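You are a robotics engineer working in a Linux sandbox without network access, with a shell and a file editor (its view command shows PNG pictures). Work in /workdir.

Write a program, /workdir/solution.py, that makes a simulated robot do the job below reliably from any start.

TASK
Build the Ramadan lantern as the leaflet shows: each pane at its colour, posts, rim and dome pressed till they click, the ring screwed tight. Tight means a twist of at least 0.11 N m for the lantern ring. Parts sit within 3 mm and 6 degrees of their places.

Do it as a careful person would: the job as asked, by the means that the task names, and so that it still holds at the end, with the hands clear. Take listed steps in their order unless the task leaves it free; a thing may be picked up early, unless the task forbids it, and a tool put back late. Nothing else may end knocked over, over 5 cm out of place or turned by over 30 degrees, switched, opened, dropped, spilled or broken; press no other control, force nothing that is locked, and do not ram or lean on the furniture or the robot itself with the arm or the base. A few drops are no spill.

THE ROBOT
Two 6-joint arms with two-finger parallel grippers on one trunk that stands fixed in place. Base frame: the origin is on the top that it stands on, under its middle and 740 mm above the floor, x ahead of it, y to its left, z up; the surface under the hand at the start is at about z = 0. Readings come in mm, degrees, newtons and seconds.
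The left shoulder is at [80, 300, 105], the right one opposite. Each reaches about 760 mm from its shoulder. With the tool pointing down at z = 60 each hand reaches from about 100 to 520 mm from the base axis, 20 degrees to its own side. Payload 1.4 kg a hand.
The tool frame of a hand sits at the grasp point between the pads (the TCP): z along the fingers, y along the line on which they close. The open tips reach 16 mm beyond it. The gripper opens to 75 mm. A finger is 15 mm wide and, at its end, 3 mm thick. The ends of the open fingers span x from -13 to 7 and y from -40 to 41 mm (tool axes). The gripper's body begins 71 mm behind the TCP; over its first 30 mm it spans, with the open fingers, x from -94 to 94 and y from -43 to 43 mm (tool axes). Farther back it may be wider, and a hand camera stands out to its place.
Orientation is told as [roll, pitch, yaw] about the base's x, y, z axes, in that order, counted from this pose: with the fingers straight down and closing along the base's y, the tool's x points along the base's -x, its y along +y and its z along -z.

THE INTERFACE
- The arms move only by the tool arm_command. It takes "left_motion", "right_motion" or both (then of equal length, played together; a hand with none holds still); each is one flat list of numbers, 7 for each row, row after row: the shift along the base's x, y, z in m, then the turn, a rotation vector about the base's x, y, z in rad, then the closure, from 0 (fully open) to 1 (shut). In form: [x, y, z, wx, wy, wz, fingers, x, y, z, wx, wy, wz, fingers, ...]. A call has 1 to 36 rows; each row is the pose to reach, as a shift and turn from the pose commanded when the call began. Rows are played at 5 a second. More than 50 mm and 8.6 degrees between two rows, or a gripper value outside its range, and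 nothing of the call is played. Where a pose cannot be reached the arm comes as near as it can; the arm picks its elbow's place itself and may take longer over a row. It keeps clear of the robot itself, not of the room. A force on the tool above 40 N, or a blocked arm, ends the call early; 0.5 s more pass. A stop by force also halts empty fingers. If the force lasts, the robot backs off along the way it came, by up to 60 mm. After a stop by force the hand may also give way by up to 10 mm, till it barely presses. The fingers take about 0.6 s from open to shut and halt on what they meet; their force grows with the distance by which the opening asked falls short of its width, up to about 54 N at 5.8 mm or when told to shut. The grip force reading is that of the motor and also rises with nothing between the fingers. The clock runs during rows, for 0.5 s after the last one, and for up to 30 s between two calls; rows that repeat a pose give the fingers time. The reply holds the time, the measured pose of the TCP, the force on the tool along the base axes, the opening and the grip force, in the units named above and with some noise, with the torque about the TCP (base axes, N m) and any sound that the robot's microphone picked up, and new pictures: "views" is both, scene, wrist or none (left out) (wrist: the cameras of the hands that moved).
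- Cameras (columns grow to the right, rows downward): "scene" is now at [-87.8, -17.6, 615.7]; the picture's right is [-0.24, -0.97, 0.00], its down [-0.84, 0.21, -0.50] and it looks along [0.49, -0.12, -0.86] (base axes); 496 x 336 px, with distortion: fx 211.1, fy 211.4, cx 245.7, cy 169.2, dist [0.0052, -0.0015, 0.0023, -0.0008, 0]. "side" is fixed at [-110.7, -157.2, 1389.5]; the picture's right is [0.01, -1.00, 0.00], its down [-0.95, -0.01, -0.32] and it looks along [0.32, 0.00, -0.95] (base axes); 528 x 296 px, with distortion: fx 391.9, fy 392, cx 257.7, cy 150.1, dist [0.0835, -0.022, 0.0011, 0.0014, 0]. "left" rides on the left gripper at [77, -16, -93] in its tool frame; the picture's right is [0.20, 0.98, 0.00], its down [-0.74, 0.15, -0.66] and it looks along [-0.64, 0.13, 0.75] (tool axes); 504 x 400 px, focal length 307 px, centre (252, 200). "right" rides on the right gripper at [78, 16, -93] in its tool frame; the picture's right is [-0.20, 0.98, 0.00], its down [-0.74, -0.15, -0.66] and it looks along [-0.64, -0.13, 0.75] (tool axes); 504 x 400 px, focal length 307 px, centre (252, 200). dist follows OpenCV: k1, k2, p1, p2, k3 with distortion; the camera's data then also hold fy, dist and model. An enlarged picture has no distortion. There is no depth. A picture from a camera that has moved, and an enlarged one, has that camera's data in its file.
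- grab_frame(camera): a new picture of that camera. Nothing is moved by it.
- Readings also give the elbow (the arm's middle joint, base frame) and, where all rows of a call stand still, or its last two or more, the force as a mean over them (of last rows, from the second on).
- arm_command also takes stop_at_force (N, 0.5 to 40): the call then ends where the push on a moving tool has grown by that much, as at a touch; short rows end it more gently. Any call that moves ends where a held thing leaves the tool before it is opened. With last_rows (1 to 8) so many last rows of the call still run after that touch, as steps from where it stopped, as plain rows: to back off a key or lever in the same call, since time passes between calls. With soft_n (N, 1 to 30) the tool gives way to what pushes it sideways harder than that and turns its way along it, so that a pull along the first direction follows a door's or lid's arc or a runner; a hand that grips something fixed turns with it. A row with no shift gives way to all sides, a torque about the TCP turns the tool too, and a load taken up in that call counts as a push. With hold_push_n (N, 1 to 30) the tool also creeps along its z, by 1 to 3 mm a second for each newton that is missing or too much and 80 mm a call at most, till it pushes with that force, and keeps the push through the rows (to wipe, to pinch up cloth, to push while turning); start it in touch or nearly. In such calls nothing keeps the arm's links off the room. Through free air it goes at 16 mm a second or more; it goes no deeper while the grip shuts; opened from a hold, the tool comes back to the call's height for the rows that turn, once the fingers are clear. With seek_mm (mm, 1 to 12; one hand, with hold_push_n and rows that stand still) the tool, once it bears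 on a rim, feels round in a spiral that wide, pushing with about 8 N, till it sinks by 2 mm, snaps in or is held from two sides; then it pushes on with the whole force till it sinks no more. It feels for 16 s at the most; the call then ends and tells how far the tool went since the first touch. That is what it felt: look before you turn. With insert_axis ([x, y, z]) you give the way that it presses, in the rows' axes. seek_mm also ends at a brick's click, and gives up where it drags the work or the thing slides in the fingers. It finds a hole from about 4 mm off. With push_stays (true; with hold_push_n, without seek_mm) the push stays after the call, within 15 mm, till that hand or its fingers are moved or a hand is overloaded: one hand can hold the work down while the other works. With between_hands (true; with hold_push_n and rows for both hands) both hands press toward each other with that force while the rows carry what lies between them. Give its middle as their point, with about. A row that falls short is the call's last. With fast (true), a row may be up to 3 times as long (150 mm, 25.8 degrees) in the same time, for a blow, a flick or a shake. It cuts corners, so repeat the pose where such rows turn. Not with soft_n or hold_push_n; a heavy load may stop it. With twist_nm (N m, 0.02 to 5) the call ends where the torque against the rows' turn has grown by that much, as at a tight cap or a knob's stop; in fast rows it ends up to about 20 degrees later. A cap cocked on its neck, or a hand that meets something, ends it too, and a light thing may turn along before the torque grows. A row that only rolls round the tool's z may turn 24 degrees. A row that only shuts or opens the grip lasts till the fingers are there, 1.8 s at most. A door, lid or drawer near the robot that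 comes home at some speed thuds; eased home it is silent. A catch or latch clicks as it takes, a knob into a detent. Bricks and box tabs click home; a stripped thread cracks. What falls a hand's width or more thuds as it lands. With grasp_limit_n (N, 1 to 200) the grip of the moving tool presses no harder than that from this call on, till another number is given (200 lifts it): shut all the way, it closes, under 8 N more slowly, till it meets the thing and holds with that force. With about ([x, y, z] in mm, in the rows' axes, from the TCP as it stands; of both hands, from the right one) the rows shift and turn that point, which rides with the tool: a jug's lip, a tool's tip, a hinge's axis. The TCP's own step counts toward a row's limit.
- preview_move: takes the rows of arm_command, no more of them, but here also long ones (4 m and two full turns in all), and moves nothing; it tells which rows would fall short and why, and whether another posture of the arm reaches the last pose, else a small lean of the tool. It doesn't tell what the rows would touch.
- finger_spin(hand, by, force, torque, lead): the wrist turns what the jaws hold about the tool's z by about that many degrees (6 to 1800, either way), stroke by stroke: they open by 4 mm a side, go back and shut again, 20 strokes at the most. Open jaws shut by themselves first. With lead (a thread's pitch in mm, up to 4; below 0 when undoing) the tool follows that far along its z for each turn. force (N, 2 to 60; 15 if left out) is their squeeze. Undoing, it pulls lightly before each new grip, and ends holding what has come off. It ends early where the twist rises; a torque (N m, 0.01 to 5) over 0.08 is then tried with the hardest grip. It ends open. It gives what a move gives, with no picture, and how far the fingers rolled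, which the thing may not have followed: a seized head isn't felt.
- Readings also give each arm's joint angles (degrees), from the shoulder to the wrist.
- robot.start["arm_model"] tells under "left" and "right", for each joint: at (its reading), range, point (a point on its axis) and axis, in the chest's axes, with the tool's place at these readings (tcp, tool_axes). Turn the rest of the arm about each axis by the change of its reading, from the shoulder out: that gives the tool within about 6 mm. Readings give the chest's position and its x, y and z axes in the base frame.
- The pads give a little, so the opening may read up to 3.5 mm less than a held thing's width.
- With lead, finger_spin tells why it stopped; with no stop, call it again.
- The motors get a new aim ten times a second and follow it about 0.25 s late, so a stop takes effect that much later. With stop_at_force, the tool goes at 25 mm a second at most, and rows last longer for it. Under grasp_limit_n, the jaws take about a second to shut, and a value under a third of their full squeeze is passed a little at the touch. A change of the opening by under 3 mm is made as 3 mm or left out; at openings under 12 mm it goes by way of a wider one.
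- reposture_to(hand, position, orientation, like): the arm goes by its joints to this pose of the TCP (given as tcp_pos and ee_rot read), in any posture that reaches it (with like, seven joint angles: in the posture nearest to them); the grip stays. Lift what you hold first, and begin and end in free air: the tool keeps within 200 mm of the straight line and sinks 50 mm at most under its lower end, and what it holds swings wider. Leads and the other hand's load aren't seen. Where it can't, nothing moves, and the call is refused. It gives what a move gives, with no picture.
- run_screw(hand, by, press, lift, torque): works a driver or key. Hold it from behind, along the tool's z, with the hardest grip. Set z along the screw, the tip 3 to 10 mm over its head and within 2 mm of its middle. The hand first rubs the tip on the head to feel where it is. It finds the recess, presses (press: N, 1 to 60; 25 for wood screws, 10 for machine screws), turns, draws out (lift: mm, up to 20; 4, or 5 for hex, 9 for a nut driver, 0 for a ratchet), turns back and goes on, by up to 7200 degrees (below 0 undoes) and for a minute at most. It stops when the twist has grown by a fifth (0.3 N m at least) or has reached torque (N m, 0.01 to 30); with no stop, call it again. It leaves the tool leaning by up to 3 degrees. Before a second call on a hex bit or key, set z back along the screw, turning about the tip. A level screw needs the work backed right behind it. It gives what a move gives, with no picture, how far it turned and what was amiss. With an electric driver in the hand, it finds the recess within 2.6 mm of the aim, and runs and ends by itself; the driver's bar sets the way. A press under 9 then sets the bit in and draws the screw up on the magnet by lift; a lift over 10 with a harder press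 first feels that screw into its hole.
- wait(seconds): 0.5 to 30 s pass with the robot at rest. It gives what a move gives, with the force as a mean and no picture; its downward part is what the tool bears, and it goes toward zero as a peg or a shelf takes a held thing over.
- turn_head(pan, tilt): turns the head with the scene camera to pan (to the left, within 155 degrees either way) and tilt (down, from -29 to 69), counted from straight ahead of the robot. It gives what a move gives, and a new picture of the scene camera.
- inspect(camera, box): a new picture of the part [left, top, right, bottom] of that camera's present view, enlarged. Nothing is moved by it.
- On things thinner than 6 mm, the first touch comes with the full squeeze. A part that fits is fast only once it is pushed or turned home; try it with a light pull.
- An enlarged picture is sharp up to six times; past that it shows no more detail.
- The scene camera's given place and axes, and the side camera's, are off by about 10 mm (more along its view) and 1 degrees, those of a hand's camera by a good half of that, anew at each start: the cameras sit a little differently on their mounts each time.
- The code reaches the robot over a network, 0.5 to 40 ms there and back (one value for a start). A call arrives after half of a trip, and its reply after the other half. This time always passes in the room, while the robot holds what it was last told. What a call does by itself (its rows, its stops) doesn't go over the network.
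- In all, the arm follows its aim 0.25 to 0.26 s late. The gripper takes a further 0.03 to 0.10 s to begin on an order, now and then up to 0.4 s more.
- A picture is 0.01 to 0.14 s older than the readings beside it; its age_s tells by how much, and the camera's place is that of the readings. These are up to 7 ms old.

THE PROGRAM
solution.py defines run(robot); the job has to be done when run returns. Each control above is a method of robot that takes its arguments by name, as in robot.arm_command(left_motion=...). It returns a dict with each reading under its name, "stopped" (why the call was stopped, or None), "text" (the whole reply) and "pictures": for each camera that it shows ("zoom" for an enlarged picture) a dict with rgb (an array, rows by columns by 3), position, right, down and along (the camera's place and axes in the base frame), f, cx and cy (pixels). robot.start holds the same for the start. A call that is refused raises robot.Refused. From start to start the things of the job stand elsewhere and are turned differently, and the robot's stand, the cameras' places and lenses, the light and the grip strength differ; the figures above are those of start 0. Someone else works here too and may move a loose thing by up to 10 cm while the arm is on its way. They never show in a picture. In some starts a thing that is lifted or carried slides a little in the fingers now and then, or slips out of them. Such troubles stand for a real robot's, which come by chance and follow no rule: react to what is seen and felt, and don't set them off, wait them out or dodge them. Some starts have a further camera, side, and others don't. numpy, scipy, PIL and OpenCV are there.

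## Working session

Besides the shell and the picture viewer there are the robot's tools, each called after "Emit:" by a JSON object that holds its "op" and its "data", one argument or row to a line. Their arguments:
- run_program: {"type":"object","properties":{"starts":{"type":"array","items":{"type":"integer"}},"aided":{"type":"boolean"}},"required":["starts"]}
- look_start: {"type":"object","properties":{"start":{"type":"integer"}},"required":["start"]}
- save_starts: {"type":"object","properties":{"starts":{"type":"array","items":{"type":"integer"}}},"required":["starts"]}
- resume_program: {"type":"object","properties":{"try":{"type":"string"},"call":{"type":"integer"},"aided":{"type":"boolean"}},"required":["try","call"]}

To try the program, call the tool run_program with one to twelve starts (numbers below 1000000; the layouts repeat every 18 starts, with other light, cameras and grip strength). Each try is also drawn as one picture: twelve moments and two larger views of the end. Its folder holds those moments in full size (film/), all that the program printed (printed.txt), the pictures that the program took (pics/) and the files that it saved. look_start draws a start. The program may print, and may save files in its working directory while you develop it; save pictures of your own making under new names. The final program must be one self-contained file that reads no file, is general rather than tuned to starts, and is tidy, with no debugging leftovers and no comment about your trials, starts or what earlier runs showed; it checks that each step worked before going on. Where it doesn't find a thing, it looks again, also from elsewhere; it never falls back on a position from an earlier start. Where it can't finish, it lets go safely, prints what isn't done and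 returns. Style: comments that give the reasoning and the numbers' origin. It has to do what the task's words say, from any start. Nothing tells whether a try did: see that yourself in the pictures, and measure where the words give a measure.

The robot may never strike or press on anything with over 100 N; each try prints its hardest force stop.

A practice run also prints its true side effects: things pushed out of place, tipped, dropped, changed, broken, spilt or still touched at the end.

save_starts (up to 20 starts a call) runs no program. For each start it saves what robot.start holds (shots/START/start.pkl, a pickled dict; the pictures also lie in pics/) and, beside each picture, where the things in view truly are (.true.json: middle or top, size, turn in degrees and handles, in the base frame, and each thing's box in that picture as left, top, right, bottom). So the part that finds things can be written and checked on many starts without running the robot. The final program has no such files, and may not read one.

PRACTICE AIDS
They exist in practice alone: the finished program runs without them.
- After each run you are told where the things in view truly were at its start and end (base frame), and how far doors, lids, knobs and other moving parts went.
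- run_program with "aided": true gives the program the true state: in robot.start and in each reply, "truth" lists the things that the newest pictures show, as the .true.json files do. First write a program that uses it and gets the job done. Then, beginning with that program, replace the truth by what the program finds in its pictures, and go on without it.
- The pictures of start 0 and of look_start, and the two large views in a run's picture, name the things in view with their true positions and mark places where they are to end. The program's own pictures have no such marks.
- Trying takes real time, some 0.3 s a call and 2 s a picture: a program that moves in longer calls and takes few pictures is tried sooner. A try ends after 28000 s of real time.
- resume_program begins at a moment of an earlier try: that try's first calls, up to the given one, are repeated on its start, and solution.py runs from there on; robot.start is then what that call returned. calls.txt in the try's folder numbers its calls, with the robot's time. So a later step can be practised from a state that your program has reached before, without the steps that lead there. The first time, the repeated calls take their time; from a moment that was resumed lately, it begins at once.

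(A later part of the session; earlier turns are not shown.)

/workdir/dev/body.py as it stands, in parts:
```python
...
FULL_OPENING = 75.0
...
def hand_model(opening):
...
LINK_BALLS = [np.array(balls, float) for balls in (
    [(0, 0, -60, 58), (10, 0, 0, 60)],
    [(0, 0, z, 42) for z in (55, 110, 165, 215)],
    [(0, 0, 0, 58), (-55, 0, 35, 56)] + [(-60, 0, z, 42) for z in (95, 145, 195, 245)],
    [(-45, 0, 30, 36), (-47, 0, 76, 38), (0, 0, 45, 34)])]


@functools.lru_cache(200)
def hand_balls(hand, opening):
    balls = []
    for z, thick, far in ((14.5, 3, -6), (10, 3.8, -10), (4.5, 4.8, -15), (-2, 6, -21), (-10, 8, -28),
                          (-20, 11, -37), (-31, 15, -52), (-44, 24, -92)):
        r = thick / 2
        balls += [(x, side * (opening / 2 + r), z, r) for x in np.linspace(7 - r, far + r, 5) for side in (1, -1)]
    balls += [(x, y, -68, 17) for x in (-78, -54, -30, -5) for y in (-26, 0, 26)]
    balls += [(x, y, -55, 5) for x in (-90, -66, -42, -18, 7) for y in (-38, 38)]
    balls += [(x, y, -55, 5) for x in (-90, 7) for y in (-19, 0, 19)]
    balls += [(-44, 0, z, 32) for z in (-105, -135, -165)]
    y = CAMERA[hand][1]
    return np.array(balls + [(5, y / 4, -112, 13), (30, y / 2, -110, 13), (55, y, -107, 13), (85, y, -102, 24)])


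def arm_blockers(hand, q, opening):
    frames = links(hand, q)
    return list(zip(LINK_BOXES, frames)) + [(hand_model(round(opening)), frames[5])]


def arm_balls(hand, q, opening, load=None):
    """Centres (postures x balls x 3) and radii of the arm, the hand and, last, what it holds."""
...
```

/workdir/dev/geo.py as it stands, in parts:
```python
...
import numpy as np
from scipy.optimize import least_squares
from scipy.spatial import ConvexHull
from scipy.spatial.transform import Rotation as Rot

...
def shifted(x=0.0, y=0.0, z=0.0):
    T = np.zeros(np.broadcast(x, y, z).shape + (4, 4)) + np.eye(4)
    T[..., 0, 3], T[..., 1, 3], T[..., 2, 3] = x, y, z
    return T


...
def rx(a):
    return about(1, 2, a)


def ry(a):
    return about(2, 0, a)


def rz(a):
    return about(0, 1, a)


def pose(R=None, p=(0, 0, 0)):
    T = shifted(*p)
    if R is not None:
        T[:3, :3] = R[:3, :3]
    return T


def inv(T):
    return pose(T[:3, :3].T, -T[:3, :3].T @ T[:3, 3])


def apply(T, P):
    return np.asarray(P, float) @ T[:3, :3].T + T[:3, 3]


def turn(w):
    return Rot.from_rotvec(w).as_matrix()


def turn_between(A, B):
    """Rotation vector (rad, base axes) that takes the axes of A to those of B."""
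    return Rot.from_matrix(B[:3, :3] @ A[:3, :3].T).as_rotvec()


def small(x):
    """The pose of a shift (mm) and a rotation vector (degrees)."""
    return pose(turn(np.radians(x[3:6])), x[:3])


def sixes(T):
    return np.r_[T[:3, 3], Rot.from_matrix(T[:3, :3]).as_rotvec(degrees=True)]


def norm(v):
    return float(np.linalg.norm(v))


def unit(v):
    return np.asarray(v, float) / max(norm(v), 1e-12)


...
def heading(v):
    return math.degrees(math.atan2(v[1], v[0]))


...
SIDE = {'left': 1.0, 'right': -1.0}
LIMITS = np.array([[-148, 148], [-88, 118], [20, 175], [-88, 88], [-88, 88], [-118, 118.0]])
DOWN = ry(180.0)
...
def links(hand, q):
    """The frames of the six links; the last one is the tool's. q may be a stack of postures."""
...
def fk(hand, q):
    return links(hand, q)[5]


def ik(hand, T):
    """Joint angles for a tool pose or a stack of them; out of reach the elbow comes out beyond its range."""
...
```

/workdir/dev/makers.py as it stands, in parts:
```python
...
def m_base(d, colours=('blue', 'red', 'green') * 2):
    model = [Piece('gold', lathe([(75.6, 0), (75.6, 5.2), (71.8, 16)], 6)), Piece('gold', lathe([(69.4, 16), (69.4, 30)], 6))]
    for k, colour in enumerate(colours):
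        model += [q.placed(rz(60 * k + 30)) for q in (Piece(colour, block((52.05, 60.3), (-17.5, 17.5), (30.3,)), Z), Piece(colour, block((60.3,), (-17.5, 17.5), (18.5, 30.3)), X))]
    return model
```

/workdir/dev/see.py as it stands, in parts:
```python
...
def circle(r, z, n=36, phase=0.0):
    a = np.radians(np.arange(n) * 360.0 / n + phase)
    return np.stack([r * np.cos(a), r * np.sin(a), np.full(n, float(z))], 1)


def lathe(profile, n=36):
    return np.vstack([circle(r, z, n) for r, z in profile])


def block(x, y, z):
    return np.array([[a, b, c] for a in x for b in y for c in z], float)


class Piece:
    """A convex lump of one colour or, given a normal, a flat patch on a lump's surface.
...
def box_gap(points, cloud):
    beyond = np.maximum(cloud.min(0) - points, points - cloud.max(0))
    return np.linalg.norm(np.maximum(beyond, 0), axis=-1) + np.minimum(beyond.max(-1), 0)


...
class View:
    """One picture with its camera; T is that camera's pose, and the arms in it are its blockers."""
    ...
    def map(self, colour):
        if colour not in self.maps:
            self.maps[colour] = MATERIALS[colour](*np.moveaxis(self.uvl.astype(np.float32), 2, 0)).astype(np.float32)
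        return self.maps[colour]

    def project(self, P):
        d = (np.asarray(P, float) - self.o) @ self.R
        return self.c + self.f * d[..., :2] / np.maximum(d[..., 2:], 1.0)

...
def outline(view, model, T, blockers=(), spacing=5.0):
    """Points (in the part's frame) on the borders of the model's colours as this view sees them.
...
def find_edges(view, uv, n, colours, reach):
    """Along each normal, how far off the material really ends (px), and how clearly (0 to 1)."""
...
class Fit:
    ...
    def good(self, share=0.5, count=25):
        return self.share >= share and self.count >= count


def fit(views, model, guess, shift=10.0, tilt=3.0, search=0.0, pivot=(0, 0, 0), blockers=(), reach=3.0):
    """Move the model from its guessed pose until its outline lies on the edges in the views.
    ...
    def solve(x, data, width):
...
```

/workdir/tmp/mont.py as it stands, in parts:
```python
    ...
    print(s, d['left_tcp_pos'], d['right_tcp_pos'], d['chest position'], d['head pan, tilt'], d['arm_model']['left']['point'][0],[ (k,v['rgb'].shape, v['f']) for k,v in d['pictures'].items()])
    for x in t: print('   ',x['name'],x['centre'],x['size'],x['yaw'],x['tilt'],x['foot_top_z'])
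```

View /workdir/tmp/a.png

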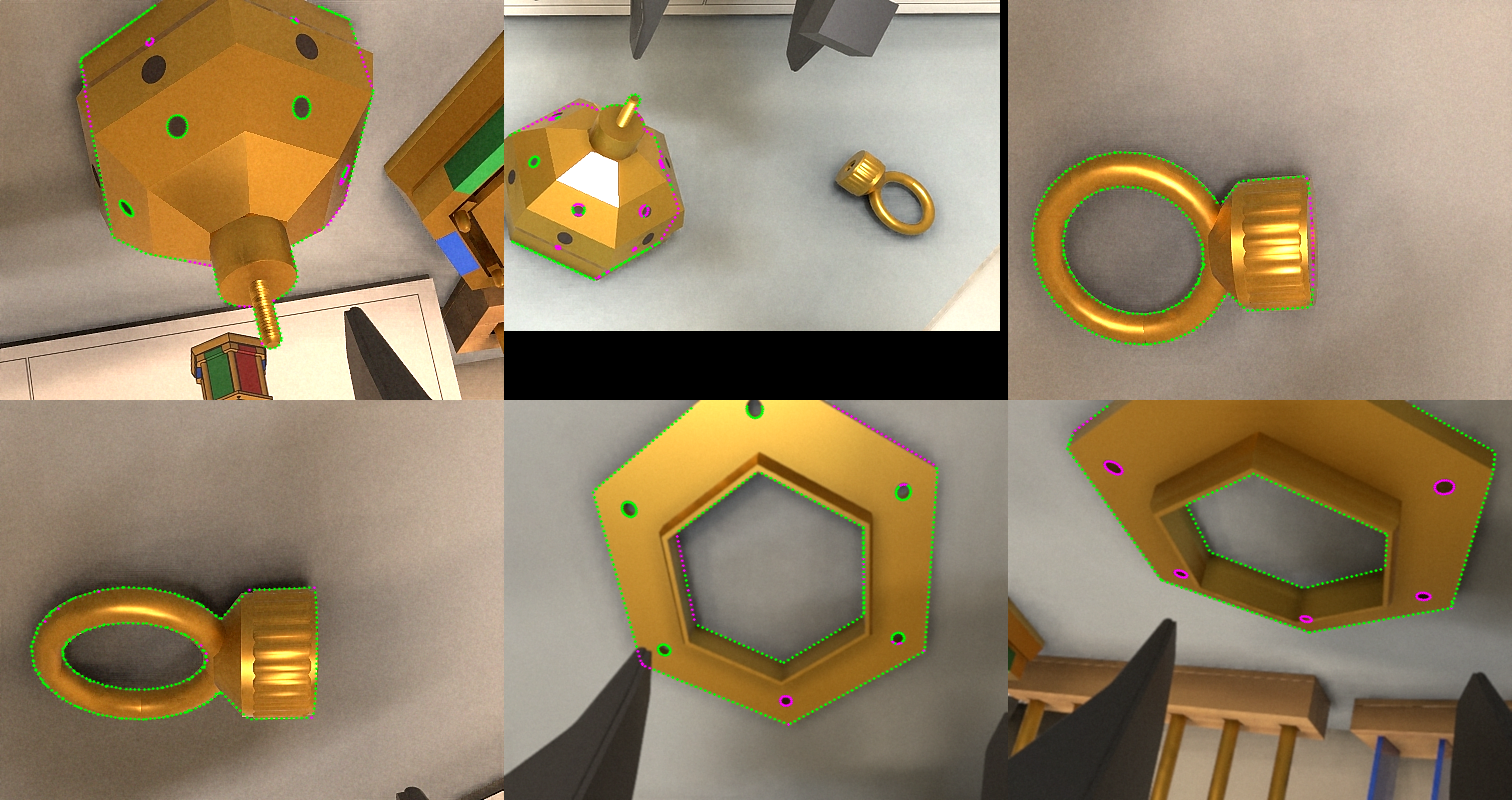

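```bash
cd /workdir; cat > dev/room.py <<'E'
# ---------------------------------------------------------------- things, and keeping clear of them

class Trouble(Exception):
    """A step has not worked."""


class Thing:
    """Something in the room: its model, its pose T (None while unknown) and how unsure that is (mm)."""

    def __init__(self, name, model, T=None, slack=0.0):
        self.name, self.model, self.T, self.slack = name, model, T, slack
        self.lumps = [q for q in model if q.normal is None]
        self.points = np.vstack([q.points for q in self.lumps])
        self.middle = (self.points.min(0) + self.points.max(0)) / 2

    @functools.cached_property
    def skin(self):
        """Points about 8 mm apart on its edges, which stand for it while it is carried."""
        ends = np.vstack([q.points[ConvexHull(q.points).simplices[:, :2]] for q in self.lumps])
        s = np.linspace(0, 1, 15)[:, None, None]
        points = (s * ends[:, 0] + (1 - s) * ends[:, 1]).reshape(-1, 3)
        return points[np.unique(np.round(points / 8), axis=0, return_index=True)[1]]

    def gaps(self, centres, radii):
        local = apply(inv(self.T), centres)
        out = box_gap(local, self.points)
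        near = out - radii < 30
        if near.any():
            out[near] = np.min([q.gap(local[near]) for q in self.lumps], 0)
        return out - radii - self.slack


def clearance(arm, postures, opening=None, ignore=(), loaded=True):
    """For each posture, the least gap (mm) between this arm, with what it holds, and everything else."""
    load = None
    if loaded and arm.held:
        load = np.c_[apply(arm.grip, arm.held.skin), np.zeros(len(arm.held.skin))]
    centres, radii = arm_balls(arm.hand, postures, arm.width if opening is None else opening, load)
    radii = radii * 1.15 + arm.slack        # the bigger a piece of the arm, the less exactly it is known
    trunk, hand = slice(0, TRUNK_BALLS), slice(ARM_BALLS, None)
    gaps = [centres[:, hand, 2] - radii[hand]]
    gaps += [t.gaps(centres, radii) for t in arm.cell.obstacles() if t not in ignore]
    # The robot itself refuses poses in which the hand folds to within about 20 mm of its own shoulder.
    apart = np.linalg.norm(centres[:, hand, None] - centres[:, None, trunk], axis=-1)
    gaps.append((apart - radii[trunk] + arm.slack).min(2) - radii[hand] + arm.slack - 10)
    others, sizes = arm.other.balls()
    gaps.append((cdist(centres.reshape(-1, 3), others) - sizes - 10).min(1).reshape(len(centres), -1) - radii)
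    return np.min([g.min(1) for g in gaps], 0)


def stride(hand, postures):
    """Length of each step along these postures: that of the TCP, or of a point 300 mm from the turning axis."""
    T = fk(hand, postures)
    cos = (np.einsum('nij,nij->n', T[1:, :3, :3], T[:-1, :3, :3]) - 1) / 2
    return np.maximum(np.linalg.norm(np.diff(T[:, :3, 3], axis=0), axis=1), 300 * np.arccos(np.clip(cos, -1, 1)))


def leg(hand, a, b, step):
    """Postures from a to b, about step mm apart, and how far along each lies."""
    length = stride(hand, np.linspace(a, b, 7)).sum()
    n = int(length / step) + 2
    return np.linspace(a, b, n), np.linspace(0, length, n)


def route(arm, goal, wanted=22.0):
    """Postures through which the arm gets to the goal, keeping the wanted gap (mm) except near its two ends.

    If the straight way in joint angles is blocked, the shortest way over a cloud of free postures is taken."""
    ends = np.array([arm.joints, goal])
    room = np.minimum(clearance(arm, ends), wanted) - 1.5

    def free(a, b):
        postures, _ = leg(arm.hand, a, b, 10.0)
        away = np.abs(postures[:, None] - ends).max(2)
        return np.all(clearance(arm, postures) > np.minimum((room + 1.2 * away).min(1), wanted))

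    if free(*ends):
        return ends
    chance = np.random.default_rng(0)
    for count in (80, 240, 500):
        near = fk(arm.hand, ends[np.arange(count) % 2])
        near[:, :3, 3] += chance.normal((-15, 0, 50), (35, 35, 40), (count, 3)) * chance.uniform(0.3, 1.5, (count, 1))
        near = ik(arm.hand, near)
        between = ends[0] + chance.uniform(0, 1, (count, 1)) * (ends[1] - ends[0]) \
            + chance.normal((0, -12, -5, -8, 0, 0), (15, 15, 15, 20, 12, 15), (count, 6))
        nodes = np.vstack([near, between])
        nodes = nodes[arm.margin(nodes) > 3]
        nodes = np.vstack([ends, nodes[clearance(arm, nodes) > wanted + 3]])
        length = cdist(nodes * [3, 3, 3, 2, 2, 1], nodes * [3, 3, 3, 2, 2, 1]) + 25
        length[0, 1] = length[1, 0] = np.inf
        known = set()
        for _ in range(300):
            total, before = dijkstra(length, indices=0, return_predecessors=True)
            if np.isinf(total[1]):
                break
            way = [1]
            while way[0]:
                way.insert(0, before[way[0]])
            for i, j in zip(way, way[1:]):
                if (i, j) not in known and not free(nodes[i], nodes[j]):
                    length[i, j] = length[j, i] = np.inf
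                    break
                known.add((i, j))
            else:
                return nodes[way]
    if wanted > 8:
        return route(arm, goal, wanted / 2)
    raise Trouble('the %s arm finds no free way' % arm.hand)


E
cat > dev/arm.py <<'E'
# ---------------------------------------------------------------- driving a soft arm
# Both figures were read off the arm: the stiffness from how far it trails under a known push, the
# friction from how far a command has to reverse before a joint follows.

STIFFNESS = np.array([80.0, 80, 80, 10, 10, 10])        # N m per rad
FRICTION = np.array([0.3, 0.5, 0.55, 0.45, 0.42, 0.35])     # degrees
# What is wrong with an arm's readings, as first guess and spread: each joint's offset and play
# (degrees), its flex (degrees per N m), and the camera's seat (mm, degrees).
ERRORS = np.r_[[0.0] * 6, [0.13] * 6, [0, 0.07, 0.03, 0.4, 0.6, 0], [0.0] * 6]
SPREAD = np.r_[[1.5] * 3, [3.0] * 3, [0.08] * 6, [0.01, 0.04, 0.04, 0.2, 0.2, 0.2], [6.0] * 3, [1.0] * 3]
MASSES = ((1, 1.2, (0, 0, 170)), (2, 0.9, (-50, 0, 140)), (3, 0.45, (0, 0, 60)), (5, 0.9, (-35, 0, -110)))


def torques(hand, q, link, point, force):
    """The torque (N m) at each joint from a force (N) on a point of this link."""
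    frames = links(hand, q)
    at = frames[link] @ np.r_[point, 1.0]
    return np.stack([np.sum(f[..., :3, axis] * np.cross(at[..., :3] - f[..., :3, 3], force), -1) * (j <= link)
                     for j, (f, axis) in enumerate(zip(frames[:5] + frames[4:5], (2, 1, 1, 1, 0, 2)))], -1) / 1000


def weight_torques(hand, q):
    return sum(torques(hand, q, link, point, -9.81 * mass * Z) for link, mass, point in MASSES)


def misreading(errors, lag, load):
    """True minus read joint angles; lag (-1 to 1) tells to which side each joint's play is taken up."""
    return errors[:6] - errors[6:12] * lag + errors[12:18] * load


def camera_pose(pic):
    return pose(Rot.from_matrix(np.array([pic['right'], pic['down'], pic['along']]).T).as_matrix(), pic['position'])


class Arm:
    """One arm. All poses and joint angles that go in or come out are true ones, not readings."""

    def __init__(self, cell, hand):
        self.cell, self.hand, self.other = cell, hand, None
        self.errors, self.slack = ERRORS.copy(), 20.0
        self.lag, self.side, self.sag = np.zeros((3, 6))
        self.closure, self.held, self.grip, self.push = 0.0, None, None, np.zeros(6)
        self.take(cell.robot.start)
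        self.aim = fk(hand, self.q)
        self.mount = inv(self.aim) @ camera_pose(cell.robot.start['pictures'][hand])

    def take(self, reply):
        roll, pitch, yaw = reply[self.hand + '_ee_rot']
        self.q = ik(self.hand, shifted(*reply[self.hand + '_tcp_pos']) @ rz(yaw) @ ry(pitch) @ rx(roll) @ DOWN)
        self.width = float(reply[self.hand + '_width'])

    @property
    def joints(self):
        return self.q + misreading(self.errors, self.lag, weight_torques(self.hand, self.q) - self.push)

    @property
    def T(self):
        return fk(self.hand, self.joints)

    def camera(self, joints, errors=None):
        return fk(self.hand, joints) @ self.mount @ small((self.errors if errors is None else errors)[18:])

    def margin(self, joints):
        return margin(joints - self.errors[:6])

    def balls(self):
        load = np.c_[apply(self.grip, self.held.skin), np.zeros(len(self.held.skin))] if self.held else None
        centres, radii = arm_balls(self.hand, self.joints, self.width, load)
        return centres[0], radii + self.slack

    def follow(self, path, push=0.0, rest=3, touching=False, **options):
        """Play a path of postures, one to a row, and return what the microphone heard.

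        The command runs ahead of each joint by its friction and by the sag that was last seen in free air.
        push holds joint torques to exert, for all rows or for each: it is asked for as a lead on the springs."""
        path = np.atleast_2d(path)
        push = np.broadcast_to(push, path.shape)
        sides = [self.side]
        for step in np.diff(np.vstack([self.joints, path]), axis=0):
            sides.append(np.clip(sides[-1] + step / 0.08, -1, 1))
        sides = np.array(sides[1:])
        reads = path - misreading(self.errors, sides, weight_torques(self.hand, path) - push)
        orders = reads + FRICTION * sides + self.sag + np.degrees(push / STIFFNESS)
        orders = np.clip(orders, LIMITS[:, 0] + 0.5, LIMITS[:, 1] - 0.5)
        rows = [ik(self.hand, self.aim)]
        for order in orders:
            parts = int(stride(self.hand, np.array([rows[-1], order]))[0] / 40) + 1
            rows += list(np.linspace(rows[-1], order, parts + 1)[1:])
        rows = fk(self.hand, np.array(rows[1:] + rows[-1:] * rest))
        before, heard = self.q, ''
        for batch in np.array_split(rows, math.ceil(len(rows) / 36)):
            motion = [float(x) for T in batch for x in
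                      (*(T[:3, 3] - self.aim[:3, 3]) / 1000, *turn_between(self.aim, T), self.closure)]
            reply = self.cell.call('arm_command', **{self.hand + '_motion': motion}, **options)
            heard += sounds(reply)
            self.aim = fk(self.hand, self.q) if reply['stopped'] else batch[-1]
            if reply['stopped']:
                self.push = np.zeros(6)
                raise Trouble('the %s arm was stopped: %s' % (self.hand, reply['stopped']))
        # The motors went along the plan, bent so that it ends where they were read; the play trails them.
        went = reads + (self.q - reads[-1]) * np.linspace(0, 1, len(reads) + 1)[1:, None]
        for step in np.diff(np.vstack([before, went]), axis=0):
            self.lag = np.clip(self.lag + step / np.maximum(self.errors[6:12], 0.03), -1, 1)
        self.side, self.push = sides[-1], push[-1]
        if not touching:
            self.sag = np.clip(orders[-1] - self.q - FRICTION * self.side, -3, 3)
        return heard

    def travel(self, goal):
        """Go to a posture or pose by a free way, slowly where it is tight and at the way's corners."""
        goal = goal if goal.ndim == 1 else ik(self.hand, goal)
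        if self.margin(goal) < 0:
            raise Trouble('the %s arm cannot reach its goal' % self.hand)
        way, path = route(self, goal), []
        for a, b in zip(way, way[1:]):
            postures, along = leg(self.hand, a, b, 6.0)
            speed = np.minimum(0.6 * clearance(self, postures), 0.7 * np.minimum(along, along[-1] - along))
            rows = np.r_[0, np.cumsum(np.diff(along) / np.clip(speed[1:] + 5, 6, 36))]
            share = np.interp(np.linspace(0, rows[-1], int(rows[-1]) + 2)[1:], rows, np.linspace(0, 1, len(rows)))
            path += list(a + share[:, None] * (b - a))
        return self.follow(path)

    def line(self, *goals, step=5.0, **options):
        """Move the tool straight from pose to pose, so many mm to a row."""
        poses = [self.T]
        for goal in goals:
            start = poses[-1]
            shift, spin = goal[:3, 3] - start[:3, 3], turn_between(start, goal)
            n = int(max(norm(shift), 100 * norm(spin)) / step) + 1
            poses += [pose(turn(spin * k / n) @ start[:3, :3], start[:3, 3] + shift * k / n) for k in range(1, n + 1)]
        path = ik(self.hand, np.array(poses[1:]))
        if self.margin(path).min() < -2:
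            raise Trouble('the %s arm cannot follow a straight line there' % self.hand)
        return self.follow(path, **options)

    def settle(self, goal, point=(0, 0, 0), within=0.7, tries=4):
        """Correct in free air until this point of the tool is where the goal pose has it."""
        for _ in range(tries):
            if norm(apply(self.T, point) - apply(goal, point)) < within:
                break
            self.line(goal)

    def fingers(self, opening, touching=True, **options):
        """Set the opening (mm; 0 is the full squeeze) while the arm's command stays as it is."""
        self.closure = float(np.clip(1 - opening / FULL_OPENING, 0, 1))
        motion = [0.0] * 6 + [self.closure]
        return sounds(self.cell.call('arm_command', **{self.hand + '_motion': motion * 4}, **options))


def sounds(reply):
    return ' '.join(str(value) for name, value in reply.items() if 'sound' in name or 'heard' in name)


E
cat > dev/cell.py <<'E'
# ---------------------------------------------------------------- the robot as a whole, and its calibration

MAST = [Piece(None, lathe([(45, 0), (45, 25)], 8), rough=True), Piece(None, block((-22, 22), (-22, 22), (0, 700)), rough=True)]


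class Cell:
    """The robot, what it knows of the room, and the pictures by which it has measured its own errors."""

    def __init__(self, robot):
        self.robot, self.things = robot, [Thing('mast', MAST, shifted(-10), 5.0)]
        self.arms = {hand: Arm(self, hand) for hand in SIDE}
        self.left, self.right = self.arms.values()
        self.left.other, self.right.other = self.right, self.left
        self.lens = dict(robot.start['pictures'])
        self.head_error, self.sightings, self.marks = np.zeros(6), [], []

    def obstacles(self):
        return [t for t in self.things if t.T is not None]

    def call(self, control, **arguments):
        try:
            reply = getattr(self.robot, control)(**arguments)
        except self.robot.Refused as refusal:
            raise Trouble('%s was refused: %s' % (control, refusal))
        if 'left_tcp_pos' in reply:
            for arm in self.arms.values():
                arm.take(reply)
        return reply

    def camera(self, name):
        if name == 'scene':
            return camera_pose(self.lens[name]) @ small(self.head_error)
        return self.arms[name].camera(self.arms[name].joints)

    def look(self, name, points=None, border=8.0, box=None):
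        """A picture from this camera, enlarged (up to six times) so that it just shows the points."""
        lens = self.lens[name]
        size = np.array(lens['rgb'].shape[1::-1])
        if points is not None:
            d = apply(inv(self.camera(name)), points)
            depth = np.maximum(d[:, 2:], 30.0)
            low = np.clip((lens['f'] * (d[:, :2] - border) / depth).min(0) + (lens['cx'], lens['cy']), 0, size)
            high = np.clip((lens['f'] * (d[:, :2] + border) / depth).max(0) + (lens['cx'], lens['cy']), 0, size)
            half = size * np.clip(((high - low) / size).max(), 1 / 6, 1) / 2
            middle = np.clip((low + high) / 2, half, size - half)
            box = np.r_[middle - half, middle + half]
        box = [int(round(x)) for x in ((0, 0, *size) if box is None else box)]
        pic = self.call('inspect', camera=name, box=box)['pictures']['zoom']
        if name != 'scene':     # the camera's place has more digits than the tool's reading
            arm = self.arms[name]
            arm.q = ik(name, camera_pose(pic) @ inv(arm.mount))
        blockers = [b for a in self.arms.values() for b in arm_blockers(a.hand, a.joints, a.width)
                    if not (a.hand == name and b[0][0].colour is None)]
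        view = View(pic, self.camera(name), blockers)
        view.name = name
        if name != 'scene':
            view.q, view.lag, view.load = arm.q, arm.lag, weight_torques(name, arm.q) - arm.push
            view.tool = inv(view.T) @ arm.T
        return view

    def posed(self, view, errors=None):
        """The pose of the camera that took this view, by these errors or the present ones."""
        if view.name == 'scene':
            return camera_pose(self.lens['scene']) @ small(self.head_error if errors is None else errors['scene'])
        arm = self.arms[view.name]
        errors = arm.errors if errors is None else errors[view.name]
        return arm.camera(view.q + misreading(errors, view.lag, view.load), errors)

    def sight(self, view, found, mark):
        """Keep a fitted pose for the calibration: that of a numbered flat thing, or (None) of the hand's own fingers."""
        floor = np.r_[[0.3] * 3, [0.001] * 3]
        weights = np.linalg.cholesky(np.linalg.inv(0.3 * found.cov + np.diag(floor ** 2))).T
        self.sightings.append((view, inv(view.T) @ found.T, weights, mark))

    def calibrate(self):
        """Find the errors of both arms and the head, and the marks' places, that agree best with all sightings."""
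        def unpack(x):
            return {'left': x[:24], 'right': x[24:48], 'scene': x[48:54]}, x[54:].reshape(-1, 3)

        def misfit(x, sighting):
            errors, marks = unpack(x)
            view, seen, weights, mark = sighting
            if mark is None:
                off = self.arms[view.name].mount @ small(errors[view.name][18:]) @ seen
                off = inv(off)
            else:
                off = inv(self.posed(view, errors) @ seen) @ shifted(*marks[mark][:2]) @ rz(marks[mark][2])
            return weights @ (sixes(off) * np.r_[1, 1, 1, np.radians([1, 1, 1])])

        x = np.r_[self.left.errors, self.right.errors, self.head_error, np.ravel(self.marks)]
        guess = np.r_[ERRORS, ERRORS, np.zeros(6), x[54:]]
        spread = np.r_[SPREAD, SPREAD, 8, 8, 15, 1, 1, 1, np.full(len(x) - 54, 1e3)]
        own = {'left': range(24), 'right': range(24, 48), 'scene': range(48, 54)}
        for _ in range(3):
            H, g = np.diag(spread ** -2.0), (guess - x) / spread ** 2
            for sighting in self.sightings:
                mark = sighting[3]
                used = [*own[sighting[0].name], *([] if mark is None else range(54 + 3 * mark, 57 + 3 * mark))]
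                r = misfit(x, sighting)
                J = np.array([misfit(x + 1e-3 * np.eye(len(x))[k], sighting) - r for k in used]).T / 1e-3
                trust = 1 / (1 + r @ r / 100) if len(self.sightings) > 8 else 1.0
                H[np.ix_(used, used)] += trust * J.T @ J
                g[used] -= trust * J.T @ r
            x = x + np.linalg.solve(H, g)
        errors, marks = unpack(x)
        self.left.errors, self.right.errors, self.head_error, self.marks = *errors.values(), list(marks)
        return [norm(misfit(x, sighting)) for sighting in self.sightings]


E
python3 - <<'E'
s=open('/workdir/dev/geo.py').read()
s=s.replace("from scipy.optimize import least_squares\nfrom scipy.spatial import ConvexHull\n","from scipy.sparse.csgraph import dijkstra\nfrom scipy.spatial import ConvexHull\nfrom scipy.spatial.distance import cdist\n")
open('/workdir/dev/geo.py','w').write(s)
s=open('/workdir/dev/body.py').read()
s=s.replace("""(0, 0, 45, 34)])]
""","""(0, 0, 45, 34)])]
TRUNK_BALLS, ARM_BALLS = sum(map(len, LINK_BALLS[:2])), sum(map(len, LINK_BALLS))
""")
s=s.replace("""    balls += [(x, y, -55, 5) for x in (-90, 7) for y in (-19, 0, 19)]
""","""    balls += [(x, y, -55, 5) for x in (-90, 7) for y in (-19, 0, 19)]
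    balls += [(x, side * (opening / 2 + 16), -62, 12) for x in (-80, -42, -5) for side in (1, -1)]
""")
open('/workdir/dev/body.py','w').write(s)
E
python3 - <<'E'
import json
for s in (0,3,12,10,7):
    d=json.load(open(f'/workdir/shots/{s}/pics/000_scene.true.json'))
    print(s,[(t['name'].replace('lantern ','')[:4],*map(int,t['centre'][:2])) for t in d['things']])
E
```

```text
0 [('base', 305, -109), ('cand', 269, 176), ('red ', 491, 302), ('gree', 481, 223), ('blue', 472, 143), ('red ', 486, 262), ('gree', 477, 183), ('blue', 467, 104), ('crow', 304, -291), ('post', 453, 40), ('post', 453, 0), ('post', 453, -40), ('post', 453, -80), ('post', 453, -120), ('post', 453, -160), ('rim', 195, 69)]
3 [('base', 257, 16), ('cand', 284, 441), ('red ', 471, 497), ('gree', 456, 419), ('blue', 441, 340), ('red ', 464, 458), ('gree', 448, 379), ('blue', 433, 301), ('crow', 352, -250), ('post', 453, 240), ('post', 453, 200), ('post', 453, 160), ('post', 453, 120), ('post', 453, 80), ('post', 453, 40), ('rim', 230, 259)]
12 [('base', 335, -110), ('cand', 337, 400), ('red ', 461, 346), ('gree', 475, 268), ('blue', 488, 189), ('red ', 468, 307), ('gree', 481, 228), ('blue', 495, 149), ('crow', 174, -211), ('post', 452, 92), ('post', 451, 52), ('post', 449, 12), ('post', 448, -28), ('post', 447, -68), ('post', 445, -108), ('rim', 295, 138)]
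10 [('base', 247, -101), ('cand', 515, 198), ('red ', 434, 369), ('gree', 442, 290), ('blue', 450, 210), ('red ', 438, 330), ('gree', 446, 250), ('blue', 453, 170), ('crow', 324, -412), ('post', 451, 91), ('post', 450, 51), ('post', 449, 11), ('post', 448, -29), ('post', 447, -69), ('post', 446, -109), ('rim', 279, 132)]
7 [('base', 240, -121), ('cand', 514, 118), ('red ', 448, 348), ('gree', 448, 268), ('blue', 448, 188), ('red ', 448, 308), ('gree', 448, 228), ('blue', 448, 148), ('crow', 359, -493), ('post', 453, 40), ('post', 453, 0), ('post', 453, -40), ('post', 453, -80), ('post', 453, -120), ('post', 453, -160), ('rim', 326, 75)]
```

```bash
cd /workdir; python3 - <<'E'
s=open('dev/room.py').read()
s=s.replace("gaps = [centres[:, hand, 2] - radii[hand]]","gaps = [centres[:, hand, 2] - radii[hand] - arm.cell.floor]")
s+='''def viewpoints(arm, target, distances, count=500, turns=70.0, tilts=(0, 55)):
    """Free postures in which this hand's camera has the target in the clear upper part of its picture."""
    chance = np.random.default_rng(1)
    toward = heading(target[:2] - (60, 300 * SIDE[arm.hand]))
    T = rz(toward + chance.uniform(-turns, turns, count)) @ ry(-chance.uniform(*tilts, count)) \\
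        @ rx(chance.uniform(-0.3, 0.3, count) * turns) @ DOWN
    ahead = apply(arm.mount, chance.uniform(*distances, (count, 1)) * unit((0, -0.3, 1)))
    T[:, :3, 3] = target - np.einsum('nij,nj->ni', T[:, :3, :3], ahead)
    postures = ik(arm.hand, T)
    postures = postures[arm.margin(postures) > 5]
    return postures[clearance(arm, postures) > 12] if len(postures) else postures


'''
open('dev/room.py','w').write(s)
s=open('dev/cell.py').read()
s=s.replace("        self.head_error, self.sightings","        self.floor = 100.0      # until the table has been searched, the hands stay above anything on it\n        self.head_error, self.sightings")
s+='''def measure_fingers(cell, arm):
    """See where the open fingers are in the hand's own camera, which ties that camera to the fingertips."""
    view = cell.look(arm.hand, box=(126, 60, 378, 260))
    view.blockers = []
    model = hand_model(round(arm.width))
    found = fit([view], model, arm.T, 6, 0.5, search=16, reach=5)
    found = fit([view], model, found.T, 3, 0.5)
    if found.good(0.7):
        cell.sight(view, found, None)
    return found.good(0.7)


def calibrate_arm(cell, arm, base, count):
    """Look at the base from postures as unlike as possible, and learn the arm's errors as the views come in."""
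    visited, seen, fingers = [arm.joints], 0, False
    for _ in range(2 * count):
        choices = viewpoints(arm, apply(base.T, (0, 0, 20)), (190, 400))
        if seen >= count or not len(choices):
            break
        unlike = cdist(choices, visited).min(1)
        visited.append(choices[np.argmax(unlike) if seen else np.argmin(np.abs(unlike - 30))])
        arm.travel(visited[-1])
        fingers = fingers or measure_fingers(cell, arm)
        doubt = 45.0 if seen < 3 else 15.0
        view = cell.look(arm.hand, apply(base.T, base.points), doubt)
        found = fit([view], base.model, base.T, doubt, doubt / 7, search=doubt, reach=7)
        found = fit([view], base.model, found.T, 10, 3)
        if found.good(0.55, 80):
            seen += 1
            cell.sight(view, found, len(cell.marks) - 1)
            cell.calibrate()
            base.T = shifted(*cell.marks[-1][:2]) @ rz(cell.marks[-1][2])
        note('calib', arm.hand, arm.joints, found.share, found.count, cell.marks[-1], view=view, items=[(base.model, found.T)])
    if seen < 3 or not fingers:
        raise Trouble('the %s hand cannot be calibrated' % arm.hand)
    arm.slack = 0.0


'''
open('dev/cell.py','w').write(s)
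E
cat > dev/dbg.py <<'E'
# ---- dev only
import pickle, time, traceback, os
np.set_printoptions(precision=2, suppress=True, linewidth=200)
DBG = dict(n=0, cell=None, t0=time.time(), truth={}, time=0)
def show(T): return np.r_[T[:3, 3], Rot.from_matrix(T[:3, :3]).as_euler('xyz', degrees=True)]
def fmt(a):
    if isinstance(a, np.ndarray): return str(show(a) if a.shape == (4, 4) else a).replace('  ', ' ').replace('  ', ' ')
    return '%.2f' % a if isinstance(a, float) else str(a)
def drawn(v, items, blockers=()):
    im = np.clip(v.rgb[:, :, ::-1] * 1.25, 0, 255).astype(np.uint8).copy()
    for model, T in items:
        P, n, c = outline(v, model, T, blockers)
        if not len(P): continue
        uv = v.project(apply(T, P)); off, cl = find_edges(v, uv, n, c, 3); kk = v.f / max(60, np.median(v.depth(apply(T, P))))
        for p, o, k in zip(uv, off, cl):
            cv2.circle(im, tuple(np.round(p * 8).astype(int)), 6, (0, 255, 0) if k > 0.17 and abs(o) < max(1.2, .4 * kk) else (255, 0, 255), -1, cv2.LINE_AA, 3)
    return im
def note(*a, view=None, items=(), blockers=()):
    tag = ''
    if view is not None:
        DBG['n'] += 1; tag = '#%d' % DBG['n']
        cv2.imwrite('v%03d.jpg' % DBG['n'], drawn(view, items, blockers), [cv2.IMWRITE_JPEG_QUALITY, 88])
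    with open('log.txt', 'a') as f: print('c%d' % DBG.get('calls', 0), *map(fmt, a), tag, file=f)
_call = Cell.call
def _logged(self, control, **k):
    DBG['calls'] = DBG.get('calls', 0) + 1
    r = _call(self, control, **k); DBG['last'] = r; DBG['time'] = r.get('time', DBG['time'])
    if r.get('truth'):
        DBG['now'] = r['truth']
        for t in (r['truth']['things'] if isinstance(r['truth'], dict) else r['truth']): DBG['truth'][t['name']] = t
    if control == 'arm_command':
        extra = [l for l in r['text'].split('\n') if not l.startswith(('time', 'left_', 'right_', 'chest', 'head', 'right j', 'left j'))]
        if extra or r['stopped']: note('  TEXT', r['stopped'], extra, [k for k in r if not k.startswith(('left', 'right', 'chest', 'head'))])
    return r
Cell.call = _logged
def keepview(v):
    return dict(rgb=v.raw, f=v.f, cx=v.c[0], cy=v.c[1], T=v.T, name=v.name, blockers=[([(q.colour, q.points) for q in m], T) for m, T in v.blockers])
_vinit = View.__init__
def _vi(self, pic, *a, **k):
    _vinit(self, pic, *a, **k); self.raw = pic['rgb']
View.__init__ = _vi
def truthT(t): return shifted(t['centre'][0], t['centre'][1], t['foot_top_z'][0]) @ rz(t['yaw'])
E
cat > dev/t10.py <<'E'
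def run(robot):
    try: main(robot)
    except Exception: print(traceback.format_exc())
    print('real',time.time()-DBG['t0'],'sim',DBG['time'],'calls',DBG['calls'])
def main(robot):
    cell=Cell(robot); tr=robot.start['truth']; tr=tr['things'] if isinstance(tr,dict) else tr
    for t in tr: DBG['truth'][t['name']]=t
    posts=[t for t in tr if 'post' in t['name']]; panes=[t for t in tr if 'pane' in t['name']]
    wall=lambda x,y:Thing('wall',[Piece(None,block(x,y,(0,900)))],np.eye(4))
    cell.things+=[wall((548,900),(-900,900)),wall((-100,900),(420,900)),wall((-100,900),(-900,-620)),wall((425,900),(-900,-200))]
    cell.lens['scene']=cell.call('turn_head',pan=0,tilt=54)['pictures']['scene']
    for a in cell.arms.values(): a.travel(shifted(230,300*SIDE[a.hand],240)@ry(-25)@DOWN)
    bt=truthT(DBG['truth']['lantern base']); base=Thing('base',m_base({}),bt); cell.things.append(base)
    cell.marks.append(np.r_[bt[:2,3],heading(bt[:,0])])
    v=cell.look('scene',apply(bt,base.points),30); F=fit([v],base.model,bt,20,2,search=30,reach=6); F=fit([v],base.model,F.T,10,2); cell.sight(v,F,0); note('scene',F.T,F.share,view=v,items=[(base.model,F.T)])
    for a in (cell.right,cell.left):
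        calibrate_arm(cell,a,base,8); a.travel(shifted(230,300*SIDE[a.hand],240)@ry(-25)@DOWN)
    print(np.array(cell.calibrate())); print(cell.marks,show(bt),cell.head_error)
    for a in cell.arms.values(): print(a.errors)
    a=cell.right; a.travel(shifted(230,-380,200)@rz(-25)@ry(-10)@DOWN); cell.call('grab_frame',camera='right'); cell.look('right')
    print({k:(t['centre'],t['size'],t['yaw'],t['tilt']) for k,t in DBG['truth'].items() if k[8:12] in('dome','ring') or 'lantern' not in k and 'pane' not in k})
    cell.floor=20
    boxes=list(DBG['truth'].values())+posts+panes
    for t in boxes:
        s=np.array(t['size'])/2; cell.things.append(Thing('x',[Piece(None,block((-s[0],s[0]),(-s[1],s[1]),(0,t['foot_top_z'][1])))],shifted(*t['centre'][:2])@rz(t['yaw']),8))
    data={}
    def around(a,name,centre,size,n,dist=(140,230)):
        centre=np.array(centre,float); C=viewpoints(a,centre,dist,1500,turns=100,tilts=(-10,70)); vis=[]
        if not len(C): print('none',name); return
        for k in range(n):
            eye=np.array([unit(a.camera(q)[:3,3]-centre) for q in C])
            i=np.argmax(cdist(eye,vis).min(1)) if vis else np.argmin(eye[:,2]); vis.append(eye[i])
            try: a.travel(C[i])
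            except Trouble as e: print(e); continue
            v=cell.look(a.hand,centre+block(*[(-size,size)]*3),2); data.setdefault(name,[]).append(keepview(v)); note(name,a.joints,view=v)
    T=DBG['truth']
    for n,s in (('dome',45),('ring',22),('crown',18)):
        if 'lantern '+n in T: around(cell.right,n,T['lantern '+n]['centre'],s,6)
    cell.right.travel(shifted(230,-300,240)@ry(-25)@DOWN)
    around(cell.left,'rim',T['lantern rim']['centre'],50,6); around(cell.left,'candle',T['lantern candle']['centre'],28,4)
    around(cell.left,'panes',np.mean([t['centre'] for t in panes],0)-[0,0,20],110,5,(230,330))
    around(cell.left,'posts',np.mean([t['centre'] for t in posts],0)-[0,0,20],110,5,(230,330))
    around(cell.left,'post',np.array(max(t['centre'] for t in posts))+[0,0,25],25,4,(130,200))
    pickle.dump((data,T,posts,panes),open('data.pkl','wb'))
E
cat > build.sh <<'E'
#!/bin/sh
cd /workdir/dev; cat "$@" > ../solution.py; python3 -m pyflakes ../solution.py 2>/dev/null; python3 -m py_compile ../solution.py
E
chmod +x build.sh; ./build.sh geo.py see.py body.py makers.py room.py arm.py cell.py dbg.py t10.py; python3 -m pyflakes --version
```

```text
python3.13: No module named pyflakes
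```

Emit:
{"op": "run_program", "data": {
  "starts": [12],
  "aided": true
}}

```text
start 12: the program ran to its end; ended at 12 s after 6 calls; force stops 0; side effects: none; picture: runs/015_start12/film.png
truly, at the start (base frame, mm): lantern base middle [335.0, -110.0, 19.0], turned -87.0 degrees; lantern candle middle [337.0, 400.0, 29.0], turned -149.0 degrees; red pane middle [461.0, 346.0, 56.0], turned 10.0 degrees; green pane middle [475.0, 268.0, 56.0], turned 10.0 degrees; blue pane middle [488.0, 189.0, 56.0], turned 10.0 degrees; red pane middle [468.0, 307.0, 56.0], turned 10.0 degrees; green pane middle [481.0, 228.0, 56.0], turned 10.0 degrees; blue pane middle [495.0, 149.0, 56.0], turned 10.0 degrees; lantern crown middle [174.0, -211.0, 6.0], turned -109.0 degrees; lantern post middle [452.0, 92.0, 54.0], turned -92.0 degrees; lantern post middle [451.0, 52.0, 54.0], turned -92.0 degrees; lantern post middle [449.0, 12.0, 54.0], turned -92.0 degrees; lantern post middle [448.0, -28.0, 54.0], turned -92.0 degrees; lantern post middle [447.0, -68.0, 54.0], turned -92.0 degrees; lantern post middle [445.0, -108.0, 54.0], turned -92.0 degrees; lantern rim middle [295.0, 138.0, 8.0], turned 111.0 degrees
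truly, at the end (base frame, mm): lantern base middle [335.0, -110.0, 19.0], turned -87.0 degrees; lantern candle middle [337.0, 400.0, 29.0], turned -149.0 degrees; red pane middle [461.0, 346.0, 56.0], turned 10.0 degrees; green pane middle [475.0, 268.0, 56.0], turned 10.0 degrees; blue pane middle [488.0, 189.0, 56.0], turned 10.0 degrees; red pane middle [468.0, 307.0, 56.0], turned 10.0 degrees; green pane middle [481.0, 228.0, 56.0], turned 10.0 degrees; blue pane middle [495.0, 149.0, 56.0], turned 10.0 degrees; lantern crown middle [174.0, -211.0, 6.0], turned -109.0 degrees; lantern post middle [452.0, 92.0, 54.0], turned -92.0 degrees; lantern post middle [451.0, 52.0, 54.0], turned -92.0 degrees; lantern post middle [449.0, 12.0, 54.0], turned -92.0 degrees; lantern post middle [448.0, -28.0, 54.0], turned -92.0 degrees; lantern post middle [447.0, -68.0, 54.0], turned -92.0 degrees; lantern post middle [445.0, -108.0, 54.0], turned -92.0 degrees; lantern rim middle [295.0, 138.0, 8.0], turned 111.0 degrees
Traceback (most recent call last):
  File "solution.py", line 1042, in run
    try: main(robot)
         ~~~~^^^^^^^
  File "solution.py", line 1057, in main
    calibrate_arm(cell,a,base,8); a.travel(shifted(230,300*SIDE[a.hand],240)@ry(-25)@DOWN)
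    ~~~~~~~~~~~~~^^^^^^^^^^^^^^^
  File "solution.py", line 983, in calibrate_arm
    fingers = fingers or measure_fingers(cell, arm)
                         ~~~~~~~~~~~~~~~^^^^^^^^^^^
  File "solution.py", line 963, in measure_fingers
    view = cell.look(arm.hand, box=(126, 60, 378, 260))
  File "solution.py", line 904, in look
    if not (a.hand == name and b[0][0].colour is None)]
                               ~~~~^^^
IndexError: list index out of range

real 21.118459701538086 sim 12.1 calls 6
```

```bash
cd /workdir; python3 - <<'E'
s=open('dev/cell.py').read()
s=s.replace("""        blockers = [b for a in self.arms.values() for b in arm_blockers(a.hand, a.joints, a.width)
                    if not (a.hand == name and b[0][0].colour is None)]
""","""        blockers = [b for a in self.arms.values()
                    for b in arm_blockers(a.hand, a.joints, a.width)[-1 if a.hand == name else 0:]]
""")
open('dev/cell.py','w').write(s)
s=open('dev/dbg.py').read()
s=s.replace("    r = _call(self, control, **k);","    t = time.time(); r = _call(self, control, **k); DBG[control] = DBG.get(control, 0) + time.time() - t;")
s+='''def run(robot):
    import cProfile, pstats
    pr = cProfile.Profile()
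    try: pr.runcall(main, robot)
    except Exception: print(traceback.format_exc()[-900:])
    pstats.Stats(pr, stream=open('prof.txt', 'w')).sort_stats('cumtime').print_stats(45)
    print('real %.0f sim %.0f calls %d arm %.0f pics %.0f' % (time.time() - DBG['t0'], DBG['time'], DBG.get('calls', 0), DBG.get('arm_command', 0), DBG.get('inspect', 0)))
'''
open('dev/dbg.py','w').write(s)
s=open('dev/t10.py').read()
s=s[s.index('def main'):]
open('dev/t10.py','w').write(s)
E
./build.sh geo.py see.py body.py makers.py room.py arm.py cell.py dbg.py t10.py; cat runs/015_start12/log.txt
```

```text
c4 scene [332.64 -96.78 10.49 -0.36 0.77 -86.32] 1.00 #1
```

Emit:
{"op": "run_program", "data": {
  "starts": [12],
  "aided": true
}}

```text
start 12: the program ran to its end; ended at 346 s after 115 calls; force stops 0; side effects: none; picture: runs/016_start12/film.png
truly, at the start (base frame, mm): lantern base middle [335.0, -110.0, 19.0], turned -87.0 degrees; lantern candle middle [337.0, 400.0, 29.0], turned -149.0 degrees; red pane middle [461.0, 346.0, 56.0], turned 10.0 degrees; green pane middle [475.0, 268.0, 56.0], turned 10.0 degrees; blue pane middle [488.0, 189.0, 56.0], turned 10.0 degrees; red pane middle [468.0, 307.0, 56.0], turned 10.0 degrees; green pane middle [481.0, 228.0, 56.0], turned 10.0 degrees; blue pane middle [495.0, 149.0, 56.0], turned 10.0 degrees; lantern crown middle [174.0, -211.0, 6.0], turned -109.0 degrees; lantern post middle [452.0, 92.0, 54.0], turned -92.0 degrees; lantern post middle [451.0, 52.0, 54.0], turned -92.0 degrees; lantern post middle [449.0, 12.0, 54.0], turned -92.0 degrees; lantern post middle [448.0, -28.0, 54.0], turned -92.0 degrees; lantern post middle [447.0, -68.0, 54.0], turned -92.0 degrees; lantern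 post middle [445.0, -108.0, 54.0], turned -92.0 degrees; lantern rim middle [295.0, 138.0, 8.0], turned 111.0 degrees
truly, at the end (base frame, mm): lantern base middle [335.0, -110.0, 19.0], turned -87.0 degrees; lantern candle middle [337.0, 400.0, 29.0], turned -149.0 degrees; red pane middle [461.0, 346.0, 56.0], turned 10.0 degrees; green pane middle [475.0, 268.0, 56.0], turned 10.0 degrees; blue pane middle [488.0, 189.0, 56.0], turned 10.0 degrees; red pane middle [468.0, 307.0, 56.0], turned 10.0 degrees; green pane middle [481.0, 228.0, 56.0], turned 10.0 degrees; blue pane middle [495.0, 149.0, 56.0], turned 10.0 degrees; lantern crown middle [174.0, -211.0, 6.0], turned -109.0 degrees; lantern post middle [452.0, 92.0, 54.0], turned -92.0 degrees; lantern post middle [451.0, 52.0, 54.0], turned -92.0 degrees; lantern post middle [449.0, 12.0, 54.0], turned -92.0 degrees; lantern post middle [448.0, -28.0, 54.0], turned -92.0 degrees; lantern post middle [447.0, -68.0, 54.0], turned -92.0 degrees; lantern post middle [445.0, -108.0, 54.0], turned -92.0 degrees; lantern rim middle [295.0, 138.0, 8.0], turned 111.0 degrees
[0.4  5.25 2.41 2.32 2.7  2.09 2.52 1.4  1.86 1.64 6.94 3.52 4.13 3.54 2.21 4.75 3.44 4.12 7.13]
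[array([ 333.51, -110.76,  -87.42])] [ 335. -110.    0.    0.    0.  -87.] [-1.36  8.87 10.89  0.33  1.2   0.43]
[ 0.52 -0.55  0.95 -0.06 -1.52  3.97  0.12  0.19  0.02  0.05  0.07  0.04  0.    0.12  0.02  0.05  0.58 -0.04 -5.85  1.71  7.03 -0.76  0.62  0.4 ]
[-1.42 -0.39  0.42  0.12  2.23 -3.29  0.19  0.07  0.03  0.08  0.13  0.06  0.    0.08  0.03  0.09  0.58  0.03  2.4  -6.38 -2.78 -0.07  0.08  1.17]
{}
real 525 sim 346 calls 115 arm 456 pics 42
```

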